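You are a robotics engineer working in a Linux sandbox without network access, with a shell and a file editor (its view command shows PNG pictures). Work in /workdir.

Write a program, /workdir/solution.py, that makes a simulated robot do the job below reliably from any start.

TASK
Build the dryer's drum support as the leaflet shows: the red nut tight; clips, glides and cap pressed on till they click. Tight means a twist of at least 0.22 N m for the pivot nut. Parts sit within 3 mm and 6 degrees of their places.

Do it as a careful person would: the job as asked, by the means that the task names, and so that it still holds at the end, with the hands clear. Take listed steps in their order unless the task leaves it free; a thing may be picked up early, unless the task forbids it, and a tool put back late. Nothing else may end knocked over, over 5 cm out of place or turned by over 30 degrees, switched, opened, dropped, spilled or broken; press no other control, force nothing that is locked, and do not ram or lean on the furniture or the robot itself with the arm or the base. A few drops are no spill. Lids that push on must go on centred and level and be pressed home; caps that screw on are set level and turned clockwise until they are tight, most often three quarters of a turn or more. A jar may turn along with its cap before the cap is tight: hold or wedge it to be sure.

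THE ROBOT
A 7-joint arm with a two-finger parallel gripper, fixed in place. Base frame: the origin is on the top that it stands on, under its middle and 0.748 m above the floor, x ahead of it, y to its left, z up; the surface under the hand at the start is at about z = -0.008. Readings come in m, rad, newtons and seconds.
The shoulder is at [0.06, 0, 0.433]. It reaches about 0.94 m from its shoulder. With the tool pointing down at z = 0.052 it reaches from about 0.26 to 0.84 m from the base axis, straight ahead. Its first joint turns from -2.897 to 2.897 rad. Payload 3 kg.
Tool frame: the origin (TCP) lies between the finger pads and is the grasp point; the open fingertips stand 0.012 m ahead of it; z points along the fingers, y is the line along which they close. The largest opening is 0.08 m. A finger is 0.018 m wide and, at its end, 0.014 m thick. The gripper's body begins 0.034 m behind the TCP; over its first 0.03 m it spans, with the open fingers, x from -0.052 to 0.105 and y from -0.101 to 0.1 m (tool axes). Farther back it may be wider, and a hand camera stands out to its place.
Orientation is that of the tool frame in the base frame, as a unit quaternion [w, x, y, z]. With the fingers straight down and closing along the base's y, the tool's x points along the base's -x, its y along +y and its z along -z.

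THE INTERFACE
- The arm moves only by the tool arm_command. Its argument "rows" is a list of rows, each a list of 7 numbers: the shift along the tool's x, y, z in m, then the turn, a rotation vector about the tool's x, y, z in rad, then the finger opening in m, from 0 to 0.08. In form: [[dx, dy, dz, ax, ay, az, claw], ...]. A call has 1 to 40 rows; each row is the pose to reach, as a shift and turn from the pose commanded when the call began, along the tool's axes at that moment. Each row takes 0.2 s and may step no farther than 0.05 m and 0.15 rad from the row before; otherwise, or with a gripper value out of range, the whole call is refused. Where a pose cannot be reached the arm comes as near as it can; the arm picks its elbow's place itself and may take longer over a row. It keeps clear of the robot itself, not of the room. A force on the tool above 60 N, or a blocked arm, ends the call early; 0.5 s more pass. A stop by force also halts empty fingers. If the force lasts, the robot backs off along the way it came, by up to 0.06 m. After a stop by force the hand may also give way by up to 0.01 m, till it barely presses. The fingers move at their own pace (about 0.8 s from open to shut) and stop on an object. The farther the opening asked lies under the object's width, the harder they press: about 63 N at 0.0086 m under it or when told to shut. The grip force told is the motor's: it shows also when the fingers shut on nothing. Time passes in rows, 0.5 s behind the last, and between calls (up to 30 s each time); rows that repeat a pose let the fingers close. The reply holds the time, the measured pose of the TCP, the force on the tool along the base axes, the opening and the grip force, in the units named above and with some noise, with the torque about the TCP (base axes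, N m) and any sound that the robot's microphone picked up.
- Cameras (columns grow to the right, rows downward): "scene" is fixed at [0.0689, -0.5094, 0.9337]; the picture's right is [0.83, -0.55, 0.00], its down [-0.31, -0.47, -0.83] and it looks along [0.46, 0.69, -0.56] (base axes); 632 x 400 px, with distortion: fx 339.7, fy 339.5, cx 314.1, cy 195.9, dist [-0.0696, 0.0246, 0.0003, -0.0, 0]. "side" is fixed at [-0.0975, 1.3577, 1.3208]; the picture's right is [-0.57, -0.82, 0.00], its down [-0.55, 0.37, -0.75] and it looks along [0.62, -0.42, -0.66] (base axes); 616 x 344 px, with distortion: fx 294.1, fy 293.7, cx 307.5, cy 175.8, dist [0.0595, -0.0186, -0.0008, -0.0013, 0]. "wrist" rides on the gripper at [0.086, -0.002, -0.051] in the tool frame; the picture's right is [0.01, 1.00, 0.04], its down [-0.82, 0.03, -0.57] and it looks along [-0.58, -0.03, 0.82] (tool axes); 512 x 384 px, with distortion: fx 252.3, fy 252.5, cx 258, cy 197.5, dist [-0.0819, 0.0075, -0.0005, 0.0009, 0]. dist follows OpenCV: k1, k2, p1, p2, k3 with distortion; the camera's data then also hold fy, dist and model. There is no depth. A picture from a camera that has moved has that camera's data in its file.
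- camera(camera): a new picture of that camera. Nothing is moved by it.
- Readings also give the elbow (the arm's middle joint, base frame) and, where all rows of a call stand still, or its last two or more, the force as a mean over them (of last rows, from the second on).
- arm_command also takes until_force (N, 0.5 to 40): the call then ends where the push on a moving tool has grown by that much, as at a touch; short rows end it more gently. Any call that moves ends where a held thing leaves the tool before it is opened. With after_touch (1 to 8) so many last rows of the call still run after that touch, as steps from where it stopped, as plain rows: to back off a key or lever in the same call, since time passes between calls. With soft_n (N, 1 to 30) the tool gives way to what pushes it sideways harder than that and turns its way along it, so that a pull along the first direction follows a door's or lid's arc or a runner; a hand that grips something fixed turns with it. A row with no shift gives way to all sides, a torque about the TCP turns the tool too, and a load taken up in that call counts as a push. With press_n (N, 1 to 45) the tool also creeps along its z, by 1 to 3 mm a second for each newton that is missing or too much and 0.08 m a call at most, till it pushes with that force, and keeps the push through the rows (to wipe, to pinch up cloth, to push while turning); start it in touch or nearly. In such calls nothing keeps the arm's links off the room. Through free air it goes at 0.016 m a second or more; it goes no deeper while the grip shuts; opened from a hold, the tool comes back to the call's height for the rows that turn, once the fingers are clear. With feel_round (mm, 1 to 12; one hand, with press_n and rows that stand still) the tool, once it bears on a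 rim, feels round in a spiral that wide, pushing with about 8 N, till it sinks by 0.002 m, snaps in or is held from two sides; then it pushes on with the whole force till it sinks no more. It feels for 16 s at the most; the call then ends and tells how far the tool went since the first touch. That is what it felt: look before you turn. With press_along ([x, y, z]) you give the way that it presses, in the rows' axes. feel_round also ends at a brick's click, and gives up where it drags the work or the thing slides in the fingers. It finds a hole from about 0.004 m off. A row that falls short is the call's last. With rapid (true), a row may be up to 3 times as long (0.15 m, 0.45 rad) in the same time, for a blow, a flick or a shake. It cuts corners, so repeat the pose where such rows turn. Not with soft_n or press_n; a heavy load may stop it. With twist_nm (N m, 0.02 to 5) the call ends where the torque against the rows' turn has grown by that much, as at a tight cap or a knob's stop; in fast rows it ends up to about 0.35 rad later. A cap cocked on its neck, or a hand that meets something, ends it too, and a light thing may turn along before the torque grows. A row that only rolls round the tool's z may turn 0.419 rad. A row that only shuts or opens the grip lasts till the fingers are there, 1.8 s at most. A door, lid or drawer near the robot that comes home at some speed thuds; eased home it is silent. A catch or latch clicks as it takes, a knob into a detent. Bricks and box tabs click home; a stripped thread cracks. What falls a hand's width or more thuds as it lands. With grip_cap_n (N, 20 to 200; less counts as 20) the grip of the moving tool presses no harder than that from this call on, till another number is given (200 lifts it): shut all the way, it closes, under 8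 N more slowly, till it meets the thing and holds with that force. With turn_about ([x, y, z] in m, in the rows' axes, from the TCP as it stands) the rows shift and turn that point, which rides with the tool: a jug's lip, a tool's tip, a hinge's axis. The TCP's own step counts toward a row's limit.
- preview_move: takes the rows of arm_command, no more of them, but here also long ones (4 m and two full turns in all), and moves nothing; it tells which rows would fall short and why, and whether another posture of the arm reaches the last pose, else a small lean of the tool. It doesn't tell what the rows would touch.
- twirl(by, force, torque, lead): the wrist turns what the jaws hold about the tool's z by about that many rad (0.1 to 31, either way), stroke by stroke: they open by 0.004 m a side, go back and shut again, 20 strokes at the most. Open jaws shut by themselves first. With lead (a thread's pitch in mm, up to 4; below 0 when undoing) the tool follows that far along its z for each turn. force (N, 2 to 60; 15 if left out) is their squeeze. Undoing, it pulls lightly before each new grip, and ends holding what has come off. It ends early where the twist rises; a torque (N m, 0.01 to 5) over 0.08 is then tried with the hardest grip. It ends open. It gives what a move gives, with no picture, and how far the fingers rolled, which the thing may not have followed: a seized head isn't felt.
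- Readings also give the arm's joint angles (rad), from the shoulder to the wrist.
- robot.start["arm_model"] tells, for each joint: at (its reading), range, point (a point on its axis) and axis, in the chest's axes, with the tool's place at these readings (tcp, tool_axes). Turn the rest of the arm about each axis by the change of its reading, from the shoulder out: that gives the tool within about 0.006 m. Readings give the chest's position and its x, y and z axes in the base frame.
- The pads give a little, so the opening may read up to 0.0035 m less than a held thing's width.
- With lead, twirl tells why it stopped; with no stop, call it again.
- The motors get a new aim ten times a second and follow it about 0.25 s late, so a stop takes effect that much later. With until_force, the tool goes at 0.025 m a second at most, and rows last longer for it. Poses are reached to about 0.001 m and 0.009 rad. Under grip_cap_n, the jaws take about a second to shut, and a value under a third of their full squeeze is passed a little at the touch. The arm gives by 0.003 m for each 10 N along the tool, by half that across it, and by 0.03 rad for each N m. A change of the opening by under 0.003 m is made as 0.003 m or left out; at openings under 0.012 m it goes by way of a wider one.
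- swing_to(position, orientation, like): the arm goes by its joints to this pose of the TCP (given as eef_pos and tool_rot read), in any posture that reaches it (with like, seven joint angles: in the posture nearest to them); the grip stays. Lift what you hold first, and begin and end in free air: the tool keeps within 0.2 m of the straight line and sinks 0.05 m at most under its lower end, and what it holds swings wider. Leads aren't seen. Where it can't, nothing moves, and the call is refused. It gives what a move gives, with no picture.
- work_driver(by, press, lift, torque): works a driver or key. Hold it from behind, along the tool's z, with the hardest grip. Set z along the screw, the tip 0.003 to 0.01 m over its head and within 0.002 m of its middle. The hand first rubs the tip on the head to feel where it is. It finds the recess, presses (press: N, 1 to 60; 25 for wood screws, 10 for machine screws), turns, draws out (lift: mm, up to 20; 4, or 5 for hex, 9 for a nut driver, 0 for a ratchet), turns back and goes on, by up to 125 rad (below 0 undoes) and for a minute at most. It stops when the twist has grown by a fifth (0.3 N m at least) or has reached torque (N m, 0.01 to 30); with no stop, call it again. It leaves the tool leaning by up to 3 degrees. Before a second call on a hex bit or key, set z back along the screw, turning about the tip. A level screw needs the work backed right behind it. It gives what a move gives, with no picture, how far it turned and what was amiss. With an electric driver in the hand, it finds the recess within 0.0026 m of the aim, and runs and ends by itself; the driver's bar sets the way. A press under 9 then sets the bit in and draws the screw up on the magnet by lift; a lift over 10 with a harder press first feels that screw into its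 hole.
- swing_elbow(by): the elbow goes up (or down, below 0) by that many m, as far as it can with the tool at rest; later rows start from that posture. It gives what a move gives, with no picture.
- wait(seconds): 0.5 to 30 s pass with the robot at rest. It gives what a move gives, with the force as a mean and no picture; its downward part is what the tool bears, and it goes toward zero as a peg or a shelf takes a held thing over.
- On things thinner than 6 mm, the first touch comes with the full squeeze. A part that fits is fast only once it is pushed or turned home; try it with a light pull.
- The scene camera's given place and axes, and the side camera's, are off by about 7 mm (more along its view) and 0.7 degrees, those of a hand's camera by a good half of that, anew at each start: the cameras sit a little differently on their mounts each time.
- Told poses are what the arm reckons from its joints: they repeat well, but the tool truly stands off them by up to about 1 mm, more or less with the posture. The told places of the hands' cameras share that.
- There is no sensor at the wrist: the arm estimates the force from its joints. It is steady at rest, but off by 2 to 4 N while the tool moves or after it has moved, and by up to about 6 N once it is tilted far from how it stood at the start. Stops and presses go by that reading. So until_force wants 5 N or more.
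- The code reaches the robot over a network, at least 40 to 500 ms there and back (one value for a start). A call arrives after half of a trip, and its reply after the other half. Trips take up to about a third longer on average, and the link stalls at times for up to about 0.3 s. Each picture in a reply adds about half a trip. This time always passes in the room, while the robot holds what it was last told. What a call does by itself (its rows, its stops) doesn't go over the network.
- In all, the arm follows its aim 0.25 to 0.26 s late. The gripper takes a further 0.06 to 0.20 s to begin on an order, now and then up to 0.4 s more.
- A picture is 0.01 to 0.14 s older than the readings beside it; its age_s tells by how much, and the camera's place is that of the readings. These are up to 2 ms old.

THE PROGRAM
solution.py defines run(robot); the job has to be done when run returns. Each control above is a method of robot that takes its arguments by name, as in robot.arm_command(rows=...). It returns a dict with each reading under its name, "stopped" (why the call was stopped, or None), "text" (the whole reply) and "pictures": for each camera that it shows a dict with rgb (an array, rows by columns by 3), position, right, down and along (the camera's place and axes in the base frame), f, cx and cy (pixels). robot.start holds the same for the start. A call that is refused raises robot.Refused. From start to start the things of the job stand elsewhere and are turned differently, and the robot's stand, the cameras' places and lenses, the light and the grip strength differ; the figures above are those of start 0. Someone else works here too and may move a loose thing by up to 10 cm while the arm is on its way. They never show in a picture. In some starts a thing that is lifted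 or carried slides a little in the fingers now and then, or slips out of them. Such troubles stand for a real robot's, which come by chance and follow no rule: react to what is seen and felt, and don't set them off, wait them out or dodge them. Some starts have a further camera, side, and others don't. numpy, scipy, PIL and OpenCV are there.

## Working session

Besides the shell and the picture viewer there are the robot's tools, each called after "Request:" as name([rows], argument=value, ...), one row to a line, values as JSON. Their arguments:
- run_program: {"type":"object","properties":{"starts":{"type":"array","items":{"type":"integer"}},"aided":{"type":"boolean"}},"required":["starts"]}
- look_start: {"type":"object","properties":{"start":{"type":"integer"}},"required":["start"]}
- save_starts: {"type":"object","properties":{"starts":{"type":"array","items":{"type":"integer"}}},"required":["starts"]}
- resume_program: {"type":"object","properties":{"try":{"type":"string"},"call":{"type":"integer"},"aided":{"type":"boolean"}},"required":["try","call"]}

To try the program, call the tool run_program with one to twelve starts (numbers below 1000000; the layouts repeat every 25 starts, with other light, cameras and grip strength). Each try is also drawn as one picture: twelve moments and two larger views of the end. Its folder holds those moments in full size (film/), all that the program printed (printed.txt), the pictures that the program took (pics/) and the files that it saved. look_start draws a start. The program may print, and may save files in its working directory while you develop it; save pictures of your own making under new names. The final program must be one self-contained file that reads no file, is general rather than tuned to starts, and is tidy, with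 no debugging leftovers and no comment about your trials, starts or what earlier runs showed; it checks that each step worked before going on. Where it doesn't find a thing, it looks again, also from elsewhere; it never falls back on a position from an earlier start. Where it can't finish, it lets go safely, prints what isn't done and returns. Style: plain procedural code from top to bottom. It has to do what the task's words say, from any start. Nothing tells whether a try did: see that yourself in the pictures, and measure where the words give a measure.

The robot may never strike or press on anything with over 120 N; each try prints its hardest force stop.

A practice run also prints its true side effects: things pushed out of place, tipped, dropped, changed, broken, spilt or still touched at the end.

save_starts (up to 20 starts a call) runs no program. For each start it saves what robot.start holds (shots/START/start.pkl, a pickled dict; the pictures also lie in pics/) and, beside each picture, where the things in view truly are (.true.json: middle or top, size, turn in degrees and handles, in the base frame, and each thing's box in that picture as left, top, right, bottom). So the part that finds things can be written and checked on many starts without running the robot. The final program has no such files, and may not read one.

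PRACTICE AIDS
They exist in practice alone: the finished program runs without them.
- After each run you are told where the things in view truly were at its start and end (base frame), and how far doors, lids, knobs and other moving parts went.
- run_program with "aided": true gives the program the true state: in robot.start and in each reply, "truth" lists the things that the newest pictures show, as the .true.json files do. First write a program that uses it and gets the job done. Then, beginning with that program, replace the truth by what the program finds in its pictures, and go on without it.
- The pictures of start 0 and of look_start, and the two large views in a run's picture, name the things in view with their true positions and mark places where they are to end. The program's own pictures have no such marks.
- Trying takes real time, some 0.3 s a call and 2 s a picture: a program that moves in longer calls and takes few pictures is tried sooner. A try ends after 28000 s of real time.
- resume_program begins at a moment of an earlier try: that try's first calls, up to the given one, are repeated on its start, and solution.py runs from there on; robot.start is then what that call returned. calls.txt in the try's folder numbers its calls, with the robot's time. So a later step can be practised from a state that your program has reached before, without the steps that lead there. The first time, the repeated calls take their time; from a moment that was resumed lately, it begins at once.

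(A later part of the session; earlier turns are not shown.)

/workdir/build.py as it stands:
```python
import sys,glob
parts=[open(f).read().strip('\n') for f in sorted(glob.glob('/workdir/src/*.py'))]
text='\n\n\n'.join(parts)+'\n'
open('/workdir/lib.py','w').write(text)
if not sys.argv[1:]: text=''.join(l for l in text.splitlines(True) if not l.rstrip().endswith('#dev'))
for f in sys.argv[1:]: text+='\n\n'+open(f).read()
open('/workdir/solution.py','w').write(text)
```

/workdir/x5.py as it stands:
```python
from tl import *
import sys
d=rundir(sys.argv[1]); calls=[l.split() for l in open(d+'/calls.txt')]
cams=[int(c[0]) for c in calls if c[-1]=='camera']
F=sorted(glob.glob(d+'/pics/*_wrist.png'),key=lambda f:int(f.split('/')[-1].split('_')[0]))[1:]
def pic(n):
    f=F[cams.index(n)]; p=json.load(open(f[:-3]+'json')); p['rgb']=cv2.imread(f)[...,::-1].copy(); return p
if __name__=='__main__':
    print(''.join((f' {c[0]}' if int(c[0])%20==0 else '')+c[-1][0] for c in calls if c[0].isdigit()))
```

Request:
run_program(starts=[51020,248,237,242,236,235,264])

```text
start 51020: the program ran to its end; ended at 763 s after 334 calls; force stops 0; side effects: none; picture: runs/037_start51020/film.png
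truly, at the start (base frame, m): drum support bracket middle [0.466, 0.039, 0.036], turned -101.0 degrees; idler arm middle [0.578, 0.324, 0.013], turned -4.0 degrees; idler pulley middle [0.663, 0.185, 0.014], turned -6.0 degrees; brass spacer middle [0.322, 0.369, 0.0], turned 173.0 degrees; drum roller middle [0.313, 0.28, 0.018], turned -85.0 degrees; fiber washer middle [0.206, 0.198, 0.012], turned -174.0 degrees; brass spacer middle [0.195, 0.289, 0.009], turned 144.0 degrees; drum roller middle [0.29, 0.158, 0.018], turned 11.0 degrees; fiber washer middle [0.2, 0.14, 0.012], turned 22.0 degrees; pivot nut middle [0.592, 0.13, 0.011], turned -132.0 degrees; axle cap middle [0.73, 0.042, 0.011], turned 110.0 degrees; triangle clip middle [0.889, 0.057, -0.002], turned -127.0 degrees; drum glide middle [0.764, 0.097, 0.012], turned 16.0 degrees; triangle clip middle [0.771, 0.163, 0.008], turned -2.0 degrees; drum glide middle [0.697, -0.043, 0.003], turned 148.0 degrees; green work board middle [0.528, 0.165, 0.002], turned -12.0 degrees
truly, at the end (base frame, m): drum support bracket middle [0.464, 0.037, 0.036], turned -101.0 degrees; idler arm middle [0.423, 0.042, 0.034], turned -100.0 degrees; idler pulley middle [0.415, -0.003, 0.031], turned -76.0 degrees; drum roller middle [0.473, -0.07, 0.036], turned 160.0 degrees; fiber washer middle [0.473, -0.071, 0.052], turned -34.0 degrees; drum roller middle [0.513, 0.131, 0.047], turned 1.0 degrees; fiber washer middle [0.513, 0.13, 0.063], turned 10.0 degrees; pivot nut middle [0.432, 0.088, 0.033], turned -118.0 degrees; axle cap middle [0.415, -0.005, 0.05], turned 40.0 degrees; triangle clip middle [0.472, -0.069, 0.058], turned 19.0 degrees; drum glide middle [0.507, 0.001, 0.022], turned -102.0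 degrees; triangle clip middle [0.512, 0.133, 0.069], turned 19.0 degrees; drum glide middle [0.518, 0.055, 0.025], turned 78.0 degrees; green work board middle [0.526, 0.165, 0.002], turned -12.0 degrees
Setback: the hand stopped short of the nut.
Twists 0.22 0.52 0.4
Sank 2.9
The nut bore a twist of 0.38 N m.
The drum support is built.

start 248: the program ran to its end; ended at 770 s after 349 calls; force stops 0; side effects: none; picture: runs/037_start248/film.png
truly, at the start (base frame, m): drum support bracket middle [0.491, 0.148, 0.04], turned -3.0 degrees; idler arm middle [0.485, 0.294, 0.024], turned 149.0 degrees; idler pulley middle [0.612, 0.311, 0.015], turned 14.0 degrees; brass spacer middle [0.223, 0.34, 0.01], turned 174.0 degrees; drum roller middle [0.345, 0.349, 0.019], turned -72.0 degrees; fiber washer middle [0.164, 0.205, 0.012], turned -7.0 degrees; brass spacer middle [0.175, 0.305, 0.01], turned 63.0 degrees; drum roller middle [0.26, 0.137, 0.019], turned -72.0 degrees; fiber washer middle [0.157, 0.14, 0.012], turned -179.0 degrees; pivot nut middle [0.644, 0.007, 0.003], turned 27.0 degrees; axle cap middle [0.783, -0.007, 0.002], turned -172.0 degrees; triangle clip middle [0.772, 0.193, 0.008], turned 25.0 degrees; drum glide middle [0.73, 0.06, 0.013], turned -145.0 degrees; triangle clip middle [0.827, 0.285, 0.008], turned -157.0 degrees; drum glide middle [0.785, 0.06, 0.013], turned 133.0 degrees; green work board middle [0.486, 0.2, 0.002], turned -7.0 degrees
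truly, at the end (base frame, m): drum support bracket middle [0.491, 0.148, 0.04], turned -3.0 degrees; idler arm middle [0.491, 0.105, 0.039], turned -3.0 degrees; idler pulley middle [0.541, 0.102, 0.038], turned -18.0 degrees; brass spacer middle [0.383, 0.185, 0.024], turned 110.0 degrees; drum roller middle [0.383, 0.184, 0.046], turned -100.0 degrees; fiber washer middle [0.384, 0.185, 0.063], turned 5.0 degrees; brass spacer middle [0.603, 0.174, 0.024], turned 80.0 degrees; drum roller middle [0.603, 0.174, 0.046], turned 140.0 degrees; fiber washer middle [0.602, 0.173, 0.063], turned -167.0 degrees; pivot nut middle [0.442, 0.107, 0.035], turned 178.0 degrees; axle cap middle [0.54, 0.102, 0.058], turned 141.0 degrees; triangle clip middle [0.384, 0.188, 0.07], turned -2.0 degrees; drum glide middle [0.465, 0.202, 0.027], turned 177.0 degrees; triangle clip middle [0.602, 0.177, 0.07], turned -2.0 degrees; drum glide middle [0.523, 0.199, 0.027], turned 176.0 degrees; green work board middle [0.487, 0.2, 0.002], turned -7.0 degrees
Setback: the idler arm has slipped out of the fingers.
Twists 0.19 0.24 0.31 0.17 0.21 0.22 0.38 0.29
Sank 2.2
The nut bore a twist of 0.30 N m.
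The drum support is built.

start 237: the program ran to its end; ended at 847 s after 345 calls; force stops 0; side effects: none; picture: runs/037_start237/film.png
truly, at the start (base frame, m): drum support bracket middle [0.392, 0.548, 0.043], turned -73.0 degrees; idler arm middle [0.445, 0.299, 0.029], turned 62.0 degrees; idler pulley middle [0.238, 0.28, 0.019], turned 87.0 degrees; brass spacer middle [0.661, 0.435, 0.014], turned 78.0 degrees; drum roller middle [0.645, 0.34, 0.023], turned 36.0 degrees; fiber washer middle [0.688, 0.513, 0.017], turned -172.0 degrees; brass spacer middle [0.745, 0.432, 0.014], turned 81.0 degrees; drum roller middle [0.577, 0.481, 0.023], turned 171.0 degrees; fiber washer middle [0.666, 0.58, 0.017], turned -163.0 degrees; pivot nut middle [0.181, 0.529, 0.007], turned 46.0 degrees; axle cap middle [0.124, 0.542, 0.006], turned 83.0 degrees; triangle clip middle [0.022, 0.321, 0.002], turned -118.0 degrees; drum glide middle [0.067, 0.373, 0.017], turned 125.0 degrees; triangle clip middle [0.145, 0.309, 0.012], turned -26.0 degrees; drum glide middle [0.03, 0.451, 0.017], turned 107.0 degrees; drum support leaflet middle [0.508, 0.114, 0.13], turned -168.0 degrees
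truly, at the end (base frame, m): drum support bracket middle [0.392, 0.552, 0.043], turned -73.0 degrees; idler arm middle [0.35, 0.536, 0.042], turned -73.0 degrees; idler pulley middle [0.365, 0.487, 0.043], turned 41.0 degrees; brass spacer middle [0.39, 0.669, 0.021], turned 115.0 degrees; drum roller middle [0.456, 0.454, 0.054], turned 69.0 degrees; fiber washer middle [0.39, 0.67, 0.061], turned -155.0 degrees; brass spacer middle [0.456, 0.453, 0.032], turned 117.0 degrees; drum roller middle [0.39, 0.67, 0.043], turned -155.0 degrees; fiber washer middle [0.455, 0.455, 0.072], turned -50.0 degrees; pivot nut middle [0.335, 0.585, 0.035], turned -30.0 degrees; axle cap middle [0.365, 0.488, 0.064], turned 40.0 degrees; triangle clip middle [0.455, 0.452, 0.079], turned 166.0 degrees; drum glide middle [0.435, 0.596, 0.028], turned 106.0 degrees; triangle clip middle [0.392, 0.672, 0.068], turned -73.0 degrees; drum glide middle [0.452, 0.538, 0.031], turned 107.0 degrees; green work board middle [0.389, 0.407, 0.006], turned -166.0 degrees
Setback: the roller does not sit well in the fingers.
Twists 0.63 0.47
Sank 1.0
The nut bore a twist of 0.37 N m.
The drum support is built.

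start 242: the program ran to its end; ended at 768 s after 351 calls; force stops 0; side effects: none; picture: runs/037_start242/film.png
truly, at the start (base frame, m): drum support bracket middle [0.472, 0.196, 0.04], turned -2.0 degrees; idler arm middle [0.554, 0.357, 0.025], turned -95.0 degrees; idler pulley middle [0.654, 0.324, 0.017], turned -85.0 degrees; brass spacer middle [0.174, 0.427, 0.002], turned -88.0 degrees; drum roller middle [0.393, 0.373, 0.02], turned 1.0 degrees; fiber washer middle [0.173, 0.233, 0.015], turned -7.0 degrees; brass spacer middle [0.141, 0.393, 0.002], turned 76.0 degrees; drum roller middle [0.243, 0.257, 0.02], turned 85.0 degrees; fiber washer middle [0.162, 0.166, 0.015], turned -13.0 degrees; pivot nut middle [0.572, 0.035, 0.005], turned -2.0 degrees; axle cap middle [0.781, 0.115, 0.014], turned -52.0 degrees; triangle clip middle [0.851, 0.245, 0.001], turned 19.0 degrees; drum glide middle [0.704, 0.049, 0.005], turned 178.0 degrees; triangle clip middle [0.728, 0.319, 0.011], turned 28.0 degrees; drum glide middle [0.772, 0.019, 0.005], turned 162.0 degrees; green work board middle [0.473, 0.23, 0.005], turned -7.0 degrees
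truly, at the end (base frame, m): drum support bracket middle [0.472, 0.195, 0.04], turned -2.0 degrees; idler arm middle [0.474, 0.156, 0.038], turned -2.0 degrees; idler pulley middle [0.518, 0.154, 0.037], turned -87.0 degrees; drum roller middle [0.374, 0.226, 0.045], turned -1.0 degrees; fiber washer middle [0.374, 0.226, 0.061], turned -132.0 degrees; drum roller middle [0.572, 0.221, 0.045], turned 82.0 degrees; fiber washer middle [0.572, 0.221, 0.061], turned -13.0 degrees; pivot nut middle [0.429, 0.157, 0.035], turned -65.0 degrees; axle cap middle [0.518, 0.154, 0.056], turned -8.0 degrees; triangle clip middle [0.572, 0.224, 0.067], turned -4.0 degrees; drum glide middle [0.447, 0.243, 0.028], turned 178.0 degrees; triangle clip middle [0.374, 0.229, 0.067], turned -1.0 degrees; drum glide middle [0.5, 0.242, 0.028], turned 179.0 degrees; green work board middle [0.473, 0.23, 0.005], turned -7.0 degrees; drum support leaflet middle [0.442, 0.576, 0.129], turned -9.0 degrees
Setback: a swing was stopped: the held thing left the tool; the commanded pose is now the measured one.
Setback: the washer has slipped out of the fingers.
Twists 0.03 0.55 0.02 0.65
Sank 0.0
The nut bore a twist of 0.41 N m.
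The drum support is built.

start 236: the program ran to its end; ended at 856 s after 331 calls; force stops 0; side effects: none; picture: runs/037_start236/film.png
truly, at the start (base frame, m): drum support bracket middle [0.541, 0.027, 0.037], turned -19.0 degrees; idler arm middle [0.537, 0.187, 0.022], turned 171.0 degrees; idler pulley middle [0.669, 0.142, 0.013], turned 19.0 degrees; brass spacer middle [0.304, 0.133, 0.008], turned 148.0 degrees; drum roller middle [0.368, 0.25, 0.017], turned 152.0 degrees; fiber washer middle [0.221, 0.12, 0.012], turned 164.0 degrees; brass spacer middle [0.308, 0.263, 0.008], turned -158.0 degrees; drum roller middle [0.298, -0.027, 0.013], turned 131.0 degrees; fiber washer middle [0.209, 0.055, 0.012], turned 151.0 degrees; pivot nut middle [0.757, 0.013, 0.011], turned -104.0 degrees; axle cap middle [0.716, -0.147, 0.0], turned -7.0 degrees; triangle clip middle [0.854, -0.018, 0.007], turned 39.0 degrees; drum glide middle [0.856, -0.077, 0.011], turned -102.0 degrees; triangle clip middle [0.789, 0.089, 0.007], turned -38.0 degrees; drum glide middle [0.783, -0.171, 0.001], turned -98.0 degrees; green work board middle [0.541, 0.079, 0.001], turned -14.0 degrees
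truly, at the end (base frame, m): drum support bracket middle [0.543, 0.027, 0.037], turned -19.0 degrees; idler arm middle [0.532, -0.013, 0.036], turned -19.0 degrees; idler pulley middle [0.577, -0.029, 0.035], turned -16.0 degrees; brass spacer middle [0.454, 0.09, 0.022], turned 105.0 degrees; drum roller middle [0.652, 0.021, 0.043], turned 89.0 degrees; fiber washer middle [0.454, 0.09, 0.06], turned 163.0 degrees; brass spacer middle [0.652, 0.02, 0.022], turned 155.0 degrees; drum roller middle [0.454, 0.09, 0.043], turned -99.0 degrees; fiber washer middle [0.652, 0.021, 0.06], turned 114.0 degrees; pivot nut middle [0.486, 0.002, 0.033], turned -75.0 degrees; axle cap middle [0.577, -0.028, 0.054], turned -26.0 degrees; triangle clip middle [0.649, 0.02, 0.066], turned 104.0 degrees; drum glide middle [0.585, 0.065, 0.025], turned 161.0 degrees; triangle clip middle [0.454, 0.093, 0.066], turned -19.0 degrees; drum glide middle [0.533, 0.084, 0.025], turned -19.0 degrees; green work board middle [0.542, 0.079, 0.001], turned -14.0 degrees
Twists 0.11 0.82
Sank 3.1
The nut bore a twist of 0.31 N m.
The drum support is built.

start 235: the program ran to its end; ended at 770 s after 359 calls; force stops 0; side effects: none; picture: runs/037_start235/film.png
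truly, at the start (base frame, m): drum support bracket middle [0.472, 0.146, 0.042], turned -14.0 degrees; idler arm middle [0.581, 0.277, 0.027], turned 31.0 degrees; idler pulley middle [0.694, 0.257, 0.018], turned -55.0 degrees; brass spacer middle [0.18, 0.369, 0.014], turned 16.0 degrees; drum roller middle [0.288, 0.329, 0.022], turned -14.0 degrees; fiber washer middle [0.174, 0.217, 0.017], turned 146.0 degrees; brass spacer middle [0.211, 0.236, 0.014], turned 129.0 degrees; drum roller middle [0.249, 0.175, 0.022], turned -152.0 degrees; fiber washer middle [0.167, 0.147, 0.017], turned 2.0 degrees; pivot nut middle [0.671, 0.157, 0.016], turned 119.0 degrees; axle cap middle [0.758, 0.084, 0.015], turned 24.0 degrees; triangle clip middle [0.854, 0.13, 0.002], turned -89.0 degrees; drum glide middle [0.786, -0.045, 0.007], turned 60.0 degrees; triangle clip middle [0.843, 0.183, 0.009], turned 79.0 degrees; drum glide middle [0.804, 0.073, 0.016], turned -90.0 degrees; green work board middle [0.485, 0.189, 0.007], turned -11.0 degrees
truly, at the end (base frame, m): drum support bracket middle [0.473, 0.145, 0.042], turned -14.0 degrees; idler arm middle [0.466, 0.105, 0.041], turned -14.0 degrees; idler pulley middle [0.512, 0.094, 0.04], turned -111.0 degrees; brass spacer middle [0.582, 0.148, 0.027], turned 40.0 degrees; drum roller middle [0.581, 0.149, 0.048], turned -27.0 degrees; fiber washer middle [0.381, 0.199, 0.064], turned 143.0 degrees; brass spacer middle [0.381, 0.199, 0.027], turned 121.0 degrees; drum roller middle [0.381, 0.199, 0.048], turned 42.0 degrees; fiber washer middle [0.581, 0.149, 0.064], turned -5.0 degrees; pivot nut middle [0.42, 0.116, 0.038], turned -143.0 degrees; axle cap middle [0.512, 0.094, 0.059], turned -19.0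 degrees; triangle clip middle [0.578, 0.148, 0.071], turned 106.0 degrees; drum glide middle [0.512, 0.187, 0.03], turned -14.0 degrees; triangle clip middle [0.381, 0.202, 0.071], turned -14.0 degrees; drum glide middle [0.459, 0.2, 0.03], turned -14.0 degrees; green work board middle [0.486, 0.189, 0.007], turned -11.0 degrees
Twists 0.45 0.53
Sank 0.2
The nut bore a twist of 0.33 N m.
The drum support is built.

start 264: the program ran to its end; ended at 927 s after 411 calls; force stops 0; side effects: none; picture: runs/037_start264/film.png
truly, at the start (base frame, m): drum support bracket middle [0.452, -0.152, 0.041], turned 121.0 degrees; idler arm middle [0.599, 0.004, 0.026], turned -77.0 degrees; idler pulley middle [0.683, -0.193, 0.017], turned 102.0 degrees; brass spacer middle [0.377, 0.094, 0.012], turned 112.0 degrees; drum roller middle [0.447, 0.127, 0.021], turned -13.0 degrees; fiber washer middle [0.268, 0.075, 0.015], turned -9.0 degrees; brass spacer middle [0.354, 0.239, 0.002], turned -165.0 degrees; drum roller middle [0.322, 0.011, 0.021], turned 107.0 degrees; fiber washer middle [0.23, 0.03, 0.015], turned 137.0 degrees; pivot nut middle [0.549, -0.326, 0.005], turned 109.0 degrees; axle cap middle [0.693, -0.253, 0.014], turned -155.0 degrees; triangle clip middle [0.839, -0.153, 0.008], turned 69.0 degrees; drum glide middle [0.704, -0.425, 0.005], turned -122.0 degrees; triangle clip middle [0.791, -0.113, 0.006], turned 145.0 degrees; drum glide middle [0.662, -0.38, 0.004], turned -16.0 degrees; green work board middle [0.526, -0.084, 0.005], turned -38.0 degrees
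truly, at the end (base frame, m): drum support bracket middle [0.454, -0.152, 0.041], turned 121.0 degrees; idler arm middle [0.488, -0.128, 0.039], turned 121.0 degrees; idler pulley middle [0.463, -0.089, 0.038], turned 76.0 degrees; drum roller middle [0.375, -0.079, 0.046], turned -41.0 degrees; fiber washer middle [0.375, -0.079, 0.063], turned -172.0 degrees; brass spacer middle [0.375, -0.079, 0.026], turned -143.0 degrees; drum roller middle [0.482, -0.256, 0.046], turned 167.0 degrees; fiber washer middle [0.482, -0.256, 0.063], turned -103.0 degrees; pivot nut middle [0.512, -0.169, 0.036], turned -105.0 degrees; axle cap middle [0.463, -0.088, 0.058], turned -93.0 degrees; triangle clip middle [0.378, -0.08, 0.069], turned -117.0 degrees; drum glide middle [0.397, -0.154, 0.029], turned 121.0 degrees; triangle clip middle [0.484, -0.258, 0.069], turned -119.0 degrees; drum glide middle [0.426, -0.201, 0.029], turned 121.0 degrees; green work board middle [0.527, -0.085, 0.005], turned -38.0 degrees; drum support leaflet middle [0.599, 0.234, 0.129], turned -37.0 degrees
Setback: the glide is no longer where it was.
Setback: a swing was stopped: the held thing left the tool; the commanded pose is now the measured one.
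Setback: the spacer has slipped out of the fingers.
Setback: a swing was stopped: the held thing left the tool; the commanded pose is now the measured one.
Setback: the idler arm has slipped out of the fingers.
Setback: a swing was stopped: the held thing left the tool; the commanded pose is now the measured one.
Setback: the idler arm has slipped out of the fingers.
Twists 0.0 0.33 0.56 0.63
Sank 1.1
The nut bore a twist of 0.51 N m.
The drum support is built.
```

```bash
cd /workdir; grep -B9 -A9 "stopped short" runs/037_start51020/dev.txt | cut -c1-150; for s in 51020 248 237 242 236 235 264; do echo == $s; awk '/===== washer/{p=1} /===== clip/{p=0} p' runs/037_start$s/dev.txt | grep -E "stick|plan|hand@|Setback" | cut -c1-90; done
```

```text
   bracket@250 -0.4 0.5 0.2 | 0.2 -0.3 -0.2 m0.87
   after@250 -0.2 -0.6 1.2 | 0.1 -0.2 0.4 m0.85
===== nut call 250 cpu 62
   close@254 2 [590. 130.  12.] [0. 0. 1.] 0.87 0.88
   plan 0 0 0 [ 0. -0.  6.] room 10 0.2 0.0
# 255 arm_c [1.5, 0.7, -0.1] 0.0458 0.1 
   pre@257 -0.4 -0.1 0.4 | 0.0 -0.1 -0.0 m0.90
# 258 arm_c 10 [-0.6, 0.8, -1.6] 0.0458 0.1 stopped in row 6: TOUCH
   at 0.5 -0.1 -8.7 | -0.0 0.1 0.4
Setback: the hand stopped short of the nut.
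   close@264 2 [590. 130.  12.] [0. 0. 1.] 0.87 0.86
   plan 0 0 0 [ 0. -0.  6.] room 9 0.3 0.0
   pre@266 -0.1 -0.6 0.4 | 0.1 0.1 -0.0 m0.94
   at -0.1 -0.0 -0.2 | -0.3 -0.3 0.3
# 268 arm_c 20 [-0.8, -0.1, 0.2] 0.0283 16.3 
# 269 arm_c 200 [1.1, 0.8, -1.0] 0.0277 55.4 
   hand@272 -0.1 0.2 0.4 | -0.1 -0.0 -0.0 m0.77
   bracket@272 0.5 -0.7 0.0 | 0.1 -0.1 -0.2 m0.84
# 274 arm_c 7 [0.5, 1.2, 4.9] 0.0277 54.7 stopped in row 5: TOUCH
== 51020
   stick [-3.9 -3.5] 0.53
   plan 35 0 0 [-5. -0.  7.] room 10 0.3 0.1
   hand@149 0.1 0.1 0.7 | 0.0 -1.5 0.0 m0.71
   stick [3.2 0.2] 0.6
   plan 0 0 0 [-0. -0.  9.] room 6 4.0 0.1
   hand@166 0.0 -0.1 0.7 | 0.1 0.5 -0.0 m0.82
== 248
   stick [-0.6  0.2] 0.61
   plan 50 0 0 [-5. -0.  8.] room 4 1.6 0.1
   hand@152 -0.2 0.5 0.4 | 0.1 -0.1 0.1 m0.76
   stick [-1.   1.7] 0.73
   plan 35 0 0 [-7. -0.  9.] room 13 3.2 0.1
   hand@171 0.2 0.4 0.8 | -0.0 -1.5 -0.0 m0.74
== 237
   stick [ 0.4 -3.4] 0.69
   plan -20 0 0 [5. 0. 7.] room 13 0.4 0.1
   hand@165 -0.1 0.3 0.4 | -0.1 0.2 0.0 m0.85
   stick [-3.5  5. ] 0.42
   plan 40 0 0 [-5.  0.  7.] room 10 1.2 0.1
   hand@183 1.5 0.1 4.8 | 0.2 -7.2 0.2 m0.84
   hand@185 0.0 0.0 0.1 | 0.0 -0.6 0.0 m0.83
== 242
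   stick [-0.1 -0.2] 0.58
   plan 35 0 0 [-5. -0.  7.] room 11 0.3 0.1
Setback: a swing was stopped: the held thing left the tool; the commanded pose is now the 
Setback: the washer has slipped out of the fingers.
   plan 0 0 0 [-0. -0.  9.] room 15 2.8 0.0
   hand@175 -0.1 -0.0 -0.2 | 0.1 -0.1 -0.0 m0.74
   stick [1.4 4.1] 0.64
   plan 50 0 0 [-5. -0.  8.] room 4 2.2 0.2
   hand@196 -0.3 -0.0 0.2 | -0.1 -0.5 -0.1 m0.80
== 236
   stick [0.3 3.1] 0.78
   plan -20 0 0 [ 4. -0.  6.] room 7 1.0 0.1
   hand@157 0.3 0.2 0.0 | 0.2 -0.4 -0.1 m0.87
   stick [-2.7  4. ] 0.78
   plan 35 0 0 [-5. -0.  7.] room 13 0.2 0.1
   hand@177 -0.4 0.3 -0.3 | 0.1 -1.8 0.1 m0.79
== 235
   stick [ 1.8 -3.7] 0.62
   plan 35 0 0 [-6. -0.  8.] room 8 0.8 0.1
   hand@166 0.3 0.1 0.8 | 0.1 -0.6 0.0 m0.72
   stick [-4.2  1.8] 0.59
   plan 50 0 0 [-5. -0.  8.] room 2 4.4 0.1
   hand@189 0.4 0.0 1.8 | 0.0 -0.1 -0.0 m0.86
== 264
   stick [-1.8 -1.3] 0.42
   plan -5 0 0 [ 1. -0.  6.] room 12 0.8 0.1
   hand@208 0.0 0.1 0.2 | -0.3 -0.0 0.0 m0.74
   stick [-3.2 -1.6] 0.47
   plan 0 0 0 [-0. -0.  6.] room 14 0.7 0.2
   hand@226 0.0 0.0 -0.1 | -0.4 -0.2 0.0 m0.75
```

```bash
cd /workdir && python3 build.py && cp solution.py dev/solution_038.py && awk 'length>120{print FILENAME": "FNR": "length}' solution.py; grep -nE "#dev|pickle|truth|open\(|keep\(|tell\(|closely\(job, part, spot" solution.py; python3 -m pyflakes solution.py 2>/dev/null; wc solution.py; grep -n "print(" solution.py; grep -nE "^\s*#" solution.py | cut -c1-140
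```

```text
 1803 11127 89150 solution.py
1713:    print(f"The nut bore a twist of {borne:.2f} N m.")
1775:            print(f"Setback: {setback}.")
1798:        print(f"Stopped: {setback}.")
1802:        print(f"The hand may not be clear: {setback}.")
1803:    print("Not done: " + ", ".join(seat.kind for seat in todo) if todo else "The drum support is built.")
30:# ---------------------------------------------------------------- geometry
110:# ---------------------------------------------------------------- the arm
325:            # Rows can still get the arm out of a posture from which it will not swing.
348:# ---------------------------------------------------------------- pictures
457:# ---------------------------------------------------------------- shapes, in mm at their usual size
565:# The room behind the robot is never looked at, so the arm keeps out of it.
575:# The leaflet's steps in their order: each part's place on the bracket and the top of the post that takes it, in mm.
586:# ---------------------------------------------------------------- fitting edge models to pictures
726:# ---------------------------------------------------------------- finding things
894:# ---------------------------------------------------------------- finding the loose parts
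902:# The faces that a part can lie on, each with the turn after which it looks the same again.
1142:# ---------------------------------------------------------------- looking round
1269:# ---------------------------------------------------------------- planning grips
1320:    # A leaning finger best takes the part with its lower corner.
1434:# ---------------------------------------------------------------- taking, holding and putting down
1464:    # The finger that meets a washer first is to push it further onto its stick, not off it.
1468:    # A part that hardly rises from the ground is taken with the fingertips on the ground, and held lightly.
1555:# ---------------------------------------------------------------- mounting parts
1748:# ---------------------------------------------------------------- the job
```

Request:
run_program(starts=[60020,61014,62002,63019,64003,65009,66021])

```text
start 60020: the program ran to its end; ended at 819 s after 355 calls; force stops 0; side effects: none; picture: runs/038_start60020/film.png
truly, at the start (base frame, m): drum support bracket middle [0.466, 0.039, 0.036], turned -101.0 degrees; idler arm middle [0.576, 0.315, 0.017], turned -15.0 degrees; idler pulley middle [0.663, 0.185, 0.014], turned -6.0 degrees; brass spacer middle [0.322, 0.369, 0.0], turned 173.0 degrees; drum roller middle [0.313, 0.28, 0.018], turned -85.0 degrees; drum roller middle [0.29, 0.158, 0.018], turned 11.0 degrees; pivot nut middle [0.592, 0.13, 0.011], turned -132.0 degrees; axle cap middle [0.73, 0.042, 0.011], turned 110.0 degrees; triangle clip middle [0.89, 0.052, -0.002], turned -136.0 degrees; drum glide middle [0.764, 0.097, 0.012], turned 16.0 degrees; triangle clip middle [0.771, 0.163, 0.008], turned -2.0 degrees; drum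 glide middle [0.697, -0.043, 0.003], turned 148.0 degrees; green work board middle [0.528, 0.165, 0.002], turned -12.0 degrees; drum support leaflet middle [0.468, 0.506, 0.126], turned -19.0 degrees
truly, at the end (base frame, m): drum support bracket middle [0.464, 0.037, 0.036], turned -101.0 degrees; idler arm middle [0.423, 0.044, 0.034], turned -102.0 degrees; idler pulley middle [0.413, -0.002, 0.031], turned -78.0 degrees; drum roller middle [0.472, -0.07, 0.036], turned 174.0 degrees; fiber washer middle [0.473, -0.07, 0.052], turned -19.0 degrees; drum roller middle [0.514, 0.131, 0.047], turned -2.0 degrees; fiber washer middle [0.512, 0.13, 0.063], turned 10.0 degrees; pivot nut middle [0.433, 0.089, 0.033], turned -96.0 degrees; axle cap middle [0.413, -0.003, 0.05], turned 69.0 degrees; triangle clip middle [0.471, -0.068, 0.058], turned 19.0 degrees; drum glide middle [0.507, 0.001, 0.022], turned 79.0 degrees; triangle clip middle [0.512, 0.133, 0.07], turned 19.0 degrees; drum glide middle [0.518, 0.055, 0.025], turned 79.0 degrees; green work board middle [0.525, 0.165, 0.002], turned -12.0 degrees
The nut bore a twist of 0.37 N m.
The drum support is built.

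start 61014: the program ran to its end; ended at 799 s after 336 calls; force stops 0; side effects: none; picture: runs/038_start61014/film.png
truly, at the start (base frame, m): drum support bracket middle [0.452, -0.152, 0.041], turned 121.0 degrees; idler arm middle [0.599, 0.004, 0.026], turned -77.0 degrees; idler pulley middle [0.683, -0.193, 0.017], turned 102.0 degrees; brass spacer middle [0.377, 0.094, 0.012], turned 112.0 degrees; drum roller middle [0.447, 0.127, 0.021], turned -13.0 degrees; fiber washer middle [0.268, 0.075, 0.015], turned -9.0 degrees; brass spacer middle [0.354, 0.239, 0.002], turned -165.0 degrees; drum roller middle [0.322, 0.011, 0.021], turned 107.0 degrees; fiber washer middle [0.23, 0.03, 0.015], turned 137.0 degrees; pivot nut middle [0.549, -0.326, 0.005], turned 109.0 degrees; axle cap middle [0.693, -0.253, 0.014], turned -155.0 degrees; triangle clip middle [0.839, -0.153, 0.008], turned 67.0 degrees; drum glide middle [0.704, -0.425, 0.005], turned -122.0 degrees; triangle clip middle [0.791, -0.113, 0.006], turned 142.0 degrees; drum glide middle [0.664, -0.381, 0.004], turned -17.0 degrees
truly, at the end (base frame, m): drum support bracket middle [0.452, -0.152, 0.041], turned 121.0 degrees; idler arm middle [0.486, -0.128, 0.039], turned 121.0 degrees; idler pulley middle [0.462, -0.088, 0.038], turned 88.0 degrees; brass spacer middle [0.479, -0.256, 0.026], turned 99.0 degrees; drum roller middle [0.373, -0.078, 0.046], turned -67.0 degrees; fiber washer middle [0.374, -0.078, 0.063], turned -173.0 degrees; drum roller middle [0.479, -0.256, 0.046], turned -66.0 degrees; fiber washer middle [0.479, -0.256, 0.063], turned -97.0 degrees; pivot nut middle [0.51, -0.169, 0.036], turned -97.0 degrees; axle cap middle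 [0.462, -0.088, 0.058], turned -124.0 degrees; triangle clip middle [0.376, -0.079, 0.069], turned -120.0 degrees; drum glide middle [0.395, -0.153, 0.029], turned -59.0 degrees; triangle clip middle [0.481, -0.258, 0.069], turned -119.0 degrees; drum glide middle [0.423, -0.201, 0.029], turned 120.0 degrees; green work board middle [0.527, -0.084, 0.005], turned -38.0 degrees; drum support leaflet middle [0.599, 0.234, 0.129], turned -37.0 degrees
The nut bore a twist of 0.38 N m.
The drum support is built.

start 62002: the program ran to its end; ended at 721 s after 351 calls; force stops 0; side effects: none; picture: runs/038_start62002/film.png
truly, at the start (base frame, m): drum support bracket middle [0.424, 0.238, 0.037], turned -125.0 degrees; idler arm middle [0.596, 0.186, 0.021], turned 56.0 degrees; idler pulley middle [0.515, 0.022, 0.007], turned 42.0 degrees; brass spacer middle [0.587, 0.4, 0.006], turned -127.0 degrees; drum roller middle [0.649, 0.305, 0.016], turned 119.0 degrees; fiber washer middle [0.608, 0.469, 0.01], turned 81.0 degrees; brass spacer middle [0.708, 0.47, -0.003], turned 108.0 degrees; drum roller middle [0.458, 0.503, 0.006], turned -117.0 degrees; fiber washer middle [0.556, 0.513, 0.01], turned -128.0 degrees; pivot nut middle [0.303, 0.025, 0.009], turned -8.0 degrees; axle cap middle [0.183, 0.094, -0.001], turned -132.0 degrees; triangle clip middle [0.209, -0.071, -0.005], turned 59.0 degrees; drum glide middle [0.252, 0.039, 0.009], turned 104.0 degrees; triangle clip middle [0.364, -0.173, -0.005], turned 13.0 degrees; drum glide middle [0.193, 0.161, 0.0], turned -105.0 degrees
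truly, at the end (base frame, m): drum support bracket middle [0.425, 0.239, 0.037], turned -125.0 degrees; idler arm middle [0.388, 0.261, 0.035], turned -125.0 degrees; idler pulley middle [0.36, 0.22, 0.034], turned 114.0 degrees; brass spacer middle [0.513, 0.309, 0.021], turned -115.0 degrees; drum roller middle [0.512, 0.309, 0.042], turned 145.0 degrees; fiber washer middle [0.513, 0.31, 0.06], turned 121.0 degrees; drum roller middle [0.388, 0.133, 0.042], turned -152.0 degrees; fiber washer middle [0.388, 0.132, 0.06], turned -103.0 degrees; pivot nut middle [0.416, 0.302, 0.032], turned 97.0 degrees; axle cap middle [0.36, 0.221, 0.054], turned -93.0 degrees; triangle clip middle [0.513, 0.313, 0.066], turned -5.0 degrees; drum glide middle [0.484, 0.233, 0.024], turned 55.0 degrees; triangle clip middle [0.388, 0.135, 0.066], turned -5.0 degrees; drum glide middle [0.45, 0.185, 0.024], turned -125.0 degrees; green work board middle [0.463, 0.212, -0.001], turned -125.0 degrees
truly, parts that move: brown carton left top flap turns from 90 (shut) to 0 (open) degrees: 0 at the start, 0 to 0 on the way, 0 at the end
The nut bore a twist of 0.37 N m.
The drum support is built.

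start 63019: the program ran to its end; ended at 1004 s after 414 calls; force stops 0; side effects: none; picture: runs/038_start63019/film.png
truly, at the start (base frame, m): drum support bracket middle [0.432, -0.027, 0.043], turned -145.0 degrees; idler arm middle [0.538, -0.135, 0.028], turned 81.0 degrees; idler pulley middle [0.369, -0.266, 0.02], turned 161.0 degrees; brass spacer middle [0.836, -0.01, 0.005], turned -31.0 degrees; drum roller middle [0.646, -0.069, 0.024], turned 145.0 degrees; fiber washer middle [0.706, 0.131, 0.018], turned 7.0 degrees; brass spacer middle [0.742, 0.06, 0.015], turned -167.0 degrees; drum roller middle [0.564, 0.164, 0.024], turned -15.0 degrees; fiber washer middle [0.667, 0.184, 0.018], turned 47.0 degrees; pivot nut middle [0.292, -0.184, 0.017], turned 64.0 degrees; axle cap middle [0.133, -0.143, 0.017], turned 130.0 degrees; triangle clip middle [0.262, -0.319, 0.014], turned -89.0 degrees; drum glide middle [0.229, -0.115, 0.018], turned -50.0 degrees; triangle clip middle [0.231, -0.226, 0.014], turned 14.0 degrees; drum glide middle [0.197, -0.032, 0.008], turned -129.0 degrees; green work board middle [0.46, -0.056, 0.008], turned -149.0 degrees
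truly, at the end (base frame, m): drum support bracket middle [0.432, -0.027, 0.043], turned -145.0 degrees; idler arm middle [0.407, 0.004, 0.042], turned -145.0 degrees; idler pulley middle [0.369, -0.023, 0.041], turned 165.0 degrees; drum roller middle [0.531, 0.006, 0.048], turned 136.0 degrees; fiber washer middle [0.531, 0.006, 0.064], turned -33.0 degrees; drum roller middle [0.366, -0.108, 0.048], turned -83.0 degrees; fiber washer middle [0.366, -0.108, 0.064], turned -23.0 degrees; pivot nut middle [0.444, 0.03, 0.038], turned 116.0 degrees; axle cap middle [0.37, -0.022, 0.059], turned -155.0 degrees; triangle clip middle [0.367, -0.106, 0.071], turned -25.0 degrees; drum glide middle [0.482, -0.051, 0.031], turned -145.0 degrees; triangle clip middle [0.528, 0.007, 0.071], turned 95.0 degrees; drum glide middle [0.438, -0.082, 0.031], turned -145.0 degrees; green work board middle [0.461, -0.056, 0.008], turned -149.0 degrees; drum support leaflet middle [0.589, -0.359, 0.132], turned -146.0 degrees
Setback: the hand stopped short of the glide.
Setback: the hand stopped short of the glide.
Setback: the hand stopped short of the glide.
Setback: the hand stopped short of the glide.
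Setback: the hand stopped short of the glide.
Setback: the hand stopped short of the glide.
The nut bore a twist of 0.42 N m.
The drum support is built.

start 64003: the program ran to its end; ended at 735 s after 315 calls; force stops 0; side effects: none; picture: runs/038_start64003/film.png
truly, at the start (base frame, m): drum support bracket middle [0.484, 0.196, 0.041], turned -45.0 degrees; idler arm middle [0.543, 0.435, 0.027], turned -51.0 degrees; idler pulley middle [0.438, 0.423, 0.017], turned -119.0 degrees; brass spacer middle [0.127, 0.401, 0.012], turned 166.0 degrees; drum roller middle [0.271, 0.402, 0.021], turned 156.0 degrees; fiber washer middle [0.155, 0.243, 0.015], turned -165.0 degrees; brass spacer middle [0.196, 0.44, 0.002], turned -18.0 degrees; drum roller middle [0.275, 0.156, 0.021], turned -144.0 degrees; fiber washer middle [0.164, 0.177, 0.015], turned 160.0 degrees; pivot nut middle [0.693, 0.359, 0.014], turned -171.0 degrees; axle cap middle [0.786, 0.223, 0.004], turned 4.0 degrees; triangle clip middle [0.734, 0.379, 0.01], turned 178.0 degrees; drum glide middle [0.681, 0.191, 0.005], turned -74.0 degrees; triangle clip middle [0.727, 0.421, 0.01], turned 105.0 degrees; drum glide middle [0.793, 0.182, 0.005], turned -8.0 degrees; green work board middle [0.464, 0.321, 0.004], turned 9.0 degrees
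truly, at the end (base frame, m): drum support bracket middle [0.485, 0.195, 0.041], turned -45.0 degrees; idler arm middle [0.456, 0.161, 0.039], turned -45.0 degrees; idler pulley middle [0.492, 0.125, 0.036], turned -178.0 degrees; brass spacer middle [0.588, 0.139, 0.022], turned 156.0 degrees; drum roller middle [0.588, 0.138, 0.045], turned 71.0 degrees; fiber washer middle [0.589, 0.138, 0.063], turned 167.0 degrees; brass spacer middle [0.428, 0.297, 0.028], turned -79.0 degrees; drum roller middle [0.428, 0.296, 0.05], turned 51.0 degrees; fiber washer middle [0.428, 0.296, 0.068], turned 155.0 degrees; pivot nut middle [0.419, 0.197, 0.036], turned 171.0 degrees; axle cap middle [0.492, 0.124, 0.057], turned 78.0 degrees; triangle clip middle [0.429, 0.293, 0.075], turned -164.0 degrees; drum glide middle [0.502, 0.254, 0.03], turned 136.0 degrees; triangle clip middle [0.585, 0.139, 0.07], turned 75.0 degrees; drum glide middle [0.544, 0.212, 0.028], turned -45.0 degrees; green work board middle [0.465, 0.322, 0.004], turned 9.0 degrees
The nut bore a twist of 0.50 N m.
The drum support is built.

start 65009: the program ran to its end; ended at 776 s after 339 calls; force stops 0; side effects: none; picture: runs/038_start65009/film.png
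truly, at the start (base frame, m): drum support bracket middle [0.397, 0.241, 0.039], turned -81.0 degrees; idler arm middle [0.253, 0.448, 0.027], turned -102.0 degrees; idler pulley middle [0.511, 0.525, 0.019], turned 78.0 degrees; brass spacer middle [0.104, 0.391, 0.014], turned -36.0 degrees; drum roller middle [0.194, 0.365, 0.022], turned -46.0 degrees; fiber washer middle [0.085, 0.29, 0.017], turned -15.0 degrees; brass spacer middle [0.026, 0.427, 0.014], turned -120.0 degrees; drum roller middle [0.217, 0.198, 0.019], turned 23.0 degrees; fiber washer middle [0.1, 0.229, 0.017], turned 173.0 degrees; pivot nut middle [0.602, 0.449, 0.016], turned -118.0 degrees; axle cap middle [0.708, 0.284, 0.006], turned -145.0 degrees; triangle clip middle [0.626, 0.564, 0.012], turned -13.0 degrees; drum glide middle [0.588, 0.403, 0.017], turned 10.0 degrees; triangle clip middle [0.716, 0.475, 0.012], turned 101.0 degrees; drum glide middle [0.659, 0.292, 0.007], turned -119.0 degrees; green work board middle [0.385, 0.391, 0.007], turned 13.0 degrees
truly, at the end (base frame, m): drum support bracket middle [0.397, 0.239, 0.039], turned -82.0 degrees; idler arm middle [0.356, 0.23, 0.038], turned -82.0 degrees; idler pulley middle [0.362, 0.184, 0.035], turned 27.0 degrees; brass spacer middle [0.411, 0.345, 0.029], turned -41.0 degrees; drum roller middle [0.44, 0.141, 0.04], turned -81.0 degrees; fiber washer middle [0.44, 0.141, 0.056], turned -112.0 degrees; drum roller middle [0.411, 0.344, 0.05], turned 123.0 degrees; fiber washer middle [0.411, 0.343, 0.066], turned 136.0 degrees; pivot nut middle [0.35, 0.277, 0.037], turned -161.0 degrees; axle cap middle [0.363, 0.183, 0.054], turned 149.0 degrees; triangle clip middle [0.443, 0.141, 0.062], turned -81.0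 degrees; drum glide middle [0.441, 0.273, 0.029], turned 98.0 degrees; triangle clip middle [0.414, 0.343, 0.072], turned -82.0 degrees; drum glide middle [0.449, 0.219, 0.026], turned -81.0 degrees; green work board middle [0.386, 0.392, 0.007], turned 13.0 degrees
The nut bore a twist of 0.39 N m.
The drum support is built.

start 66021: the program ran to its end; ended at 868 s after 365 calls; force stops 0; side effects: none; picture: runs/038_start66021/film.png
truly, at the start (base frame, m): drum support bracket middle [0.507, 0.131, 0.036], turned -6.0 degrees; idler arm middle [0.347, 0.361, 0.017], turned -174.0 degrees; idler pulley middle [0.711, 0.245, 0.012], turned 96.0 degrees; brass spacer middle [0.771, 0.076, 0.007], turned -110.0 degrees; drum roller middle [0.499, 0.307, 0.016], turned -125.0 degrees; fiber washer middle [0.209, 0.189, 0.011], turned -8.0 degrees; brass spacer middle [0.228, 0.275, 0.007], turned 91.0 degrees; drum roller middle [0.29, 0.069, 0.016], turned -40.0 degrees; fiber washer middle [0.196, 0.125, 0.011], turned -34.0 degrees; pivot nut middle [0.532, -0.009, 0.0], turned -175.0 degrees; axle cap middle [0.275, 0.269, 0.009], turned 155.0 degrees; triangle clip middle [0.789, 0.135, 0.006], turned -117.0 degrees; drum glide middle [0.866, 0.062, 0.0], turned 157.0 degrees; triangle clip middle [0.856, 0.186, 0.006], turned 168.0 degrees; drum glide middle [0.829, -0.043, -0.001], turned 53.0 degrees; drum support leaflet middle [0.607, 0.475, 0.124], turned -15.0 degrees
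truly, at the end (base frame, m): drum support bracket middle [0.508, 0.132, 0.036], turned -6.0 degrees; idler arm middle [0.506, 0.091, 0.035], turned -5.0 degrees; idler pulley middle [0.552, 0.087, 0.034], turned 105.0 degrees; brass spacer middle [0.41, 0.171, 0.021], turned -87.0 degrees; drum roller middle [0.41, 0.171, 0.041], turned -159.0 degrees; fiber washer middle [0.41, 0.17, 0.057], turned -13.0 degrees; brass spacer middle [0.612, 0.15, 0.021], turned 0.0 degrees; drum roller middle [0.611, 0.15, 0.041], turned 82.0 degrees; fiber washer middle [0.612, 0.15, 0.057], turned -59.0 degrees; pivot nut middle [0.461, 0.095, 0.031], turned 95.0 degrees; axle cap middle [0.552, 0.086, 0.052], turned 81.0 degrees; triangle clip middle [0.412, 0.169, 0.064], turned -126.0 degrees; drum glide middle [0.54, 0.177, 0.024], turned 175.0 degrees; triangle clip middle [0.612, 0.153, 0.064], turned -5.0 degrees; drum glide middle [0.486, 0.182, 0.024], turned 174.0 degrees; green work board middle [0.516, 0.165, 0.001], turned -11.0 degrees
truly, parts that move: brown carton left wall turns from 90 (shut) to 0 (open) degrees: 2 at the start, 2 to 2 on the way, 2 at the end
The nut bore a twist of 0.32 N m.
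The drum support is built.
```

```bash
cd /workdir; grep -B7 "stopped short" runs/030_start28019/dev.txt | cut -c1-330 | head -40; python3 -W ignore x5.py 038_start63019 | cut -c1-220
```

```text
===== glide call 44 cpu 28
   close@48 2 [196. -32.   8.] [0. 0. 1.] 0.66 0.41
   plan 35 7 14 [-7.  0. 10.] room 6 2.0 False
# 49 arm_c [3.3, -0.5, -1.8] 0.0464 0.0 
   pre@54 0.6 -1.9 -0.1 | 0.1 -0.0 0.2 m0.79
# 55 arm_c 10 [4.5, -2.2, -2.4] 0.0464 0.0 out of reach, approached as far as the arm can: row 6 (row 6: the arm would meet the robot's body; short by 0.007 m and 0.0 rad)
   at -0.2 0.4 -6.6 | 0.0 -0.1 -0.3
Setback: the hand stopped short of the glide.
ascscscscscscscscsc 20scscscscascaaassscaa 40aaaacasaaaaaacscscas 60scaaascscsscscaaascs 80cscascaaascscsscasca 100aascscsscscaaascscas 120scaaascscsscasscaaas 140sssssssaaascscascaaa 160sscaaaaaacscscascaaa 180scaaaacsc
```

```bash
cd /workdir && grep -A22 "stopped short" runs/030_start28019/dev.txt | cut -c1-130 | head -30; python3 -W ignore w.py 030_start28019 55; grep -l "meet the robot" runs/*/dev.txt; grep -h "meet the robot" runs/*/dev.txt | cut -c1-20,100-220
```

```text
Setback: the hand stopped short of the glide.
   close@61 2 [197. -32.   8.] [0. 0. 1.] 0.65 0.45
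   plan 45 0 0 [-9.  0. 12.] room 2 6.9 0.2
   pre@66 -0.0 -1.2 0.0 | -0.0 -0.0 -1.4 m0.75
   at 0.1 -0.0 -0.2 | 0.3 -0.1 -0.4
# 68 arm_c 20 [4.3, -0.5, -1.2] 0.03 18.3 
# 69 arm_c 200 [3.6, 0.3, -2.0] 0.0296 48.3 
   slid? 2.24
   hand@73 -2.4 0.3 3.1 | -0.3 -18.5 0.3 m0.83
   bracket@73 1.1 -0.2 -0.8 | -0.2 0.1 -0.1 m0.84
   slid? 2.04
   hand@75 -2.9 -0.1 -2.3 | -0.2 25.4 -0.1 m0.71
   bracket@75 -0.4 0.2 0.3 | 0.0 0.1 -0.1 m0.88
   hand@77 0.9 -0.0 0.2 | -0.0 -2.0 -0.1 m0.68
   bracket@77 0.1 0.1 -0.0 | -0.1 -0.0 0.0 m0.86
# 79 arm_c 7 [2.0, 1.5, 2.9] 0.0296 47.6 stopped in row 5: TOUCH
   off 0.4 -0.7 -0.5 | -0.2 -0.1 -0.1
# 80 arm_c 25 [-1.5, 3.1, 24.5] 0.0294 47.7 heard: snap
# 81 arm_c 2 [4.9, 0.6, -0.7] 0.0294 48.0 
# 82 arm_c [2.2, 0.3, -0.7] 0.0424 0.1 
   bracket@84 -0.2 -0.8 0.0 | -0.1 0.0 0.0 m0.88
   after@84 -0.1 0.5 3.2 | -1.0 -0.1 0.0 m0.75
===== spacer call 84 cpu 45
030_start28019; 55; [ 0.2028 -0.032   0.0255]; table; -0.0007; stand-hand 11.3 [102. -16. -39.]; board-hand 13.7 [-53.  17. -36.]; board-fing 4.8 [ -9. -23.  12.]; bracket-hand 10.7 [-53.  17. -36.]
runs/013_start140/dev.txt
runs/014_start144/dev.txt
runs/030_start28019/dev.txt
runs/035_start211/dev.txt
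# 367 arm_c [-1.0, - 2: the arm would meet the robot's body; short by 0.005 m and 0.017 rad)
# 474 arm_c [-0.2, -w 4: the arm would meet the robot's body; short by 0.013 m and 0.0 rad)
# 476 arm_c [-0.5, -w 1: the arm would meet the robot's body; short by 0.003 m and 0.0 rad)
# 478 arm_c [-0.4, -w 1: the arm would meet the robot's body; short by 0.003 m and 0.0 rad)
# 51 arm_c [2.6, -0.: the arm would meet the robot's body; short by 0.005 m and 0.017 rad)
# 55 arm_c 10 [4.5, ow 6: the arm would meet the robot's body; short by 0.007 m and 0.0 rad)
# 61 arm_c [1.5, -0.: the arm would meet the robot's body; short by 0.003 m and 0.017 rad)
```

```bash
cd /workdir && python3 -W ignore x6.py 038_start63019 62 73 84 96 108 121 132 2>&1 | tail -3; cat x6.py; sed -n 56,142p runs/038_start63019/calls.txt | awk '{printf "%s%s ", $1, substr($NF,1,1)}'
```

```text
108 [0.223 0.003 0.181] [-0.14 -0.19 -0.97]
121 [ 0.197 -0.005  0.149] [-0.02 -0.18 -0.98]
131 [0.223 0.003 0.182] [-0.14 -0.19 -0.97]
from x5 import *
ims=[]
for n in map(int,sys.argv[2:]):
    while n not in cams: n-=1
    p=pic(n); print(n,np.round(p['position'],3),np.round(p['along'],2)); im=p['rgb'][::-1,::-1].copy(); cv2.putText(im,str(n),(5,18),0,.6,(255,255,0),2); ims.append(im)
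save('a',grid(ims,3))
56s 57c 58a 59s 60s 61c 62a 63a 64a 65s 66c 67s 68c 69s 70s 71c 72s 73c 74a 75a 76a 77s 78c 79s 80c 81s 82c 83a 84s 85c 86a 87a 88a 89s 90c 91s 92c 93s 94s 95c 96a 97s 98c 99a 100a 101a 102s 103c 104s 105c 106s 107s 108c 109s 110c 111a 112a 113a 114s 115c 116s 117c 118a 119s 120s 121c 122a 123a 124a 125s 126c 127s 128c 129s 130s 131c 132a 133s 134s 135c 136a 137a 138a 139s 140s 141s 142s 
```

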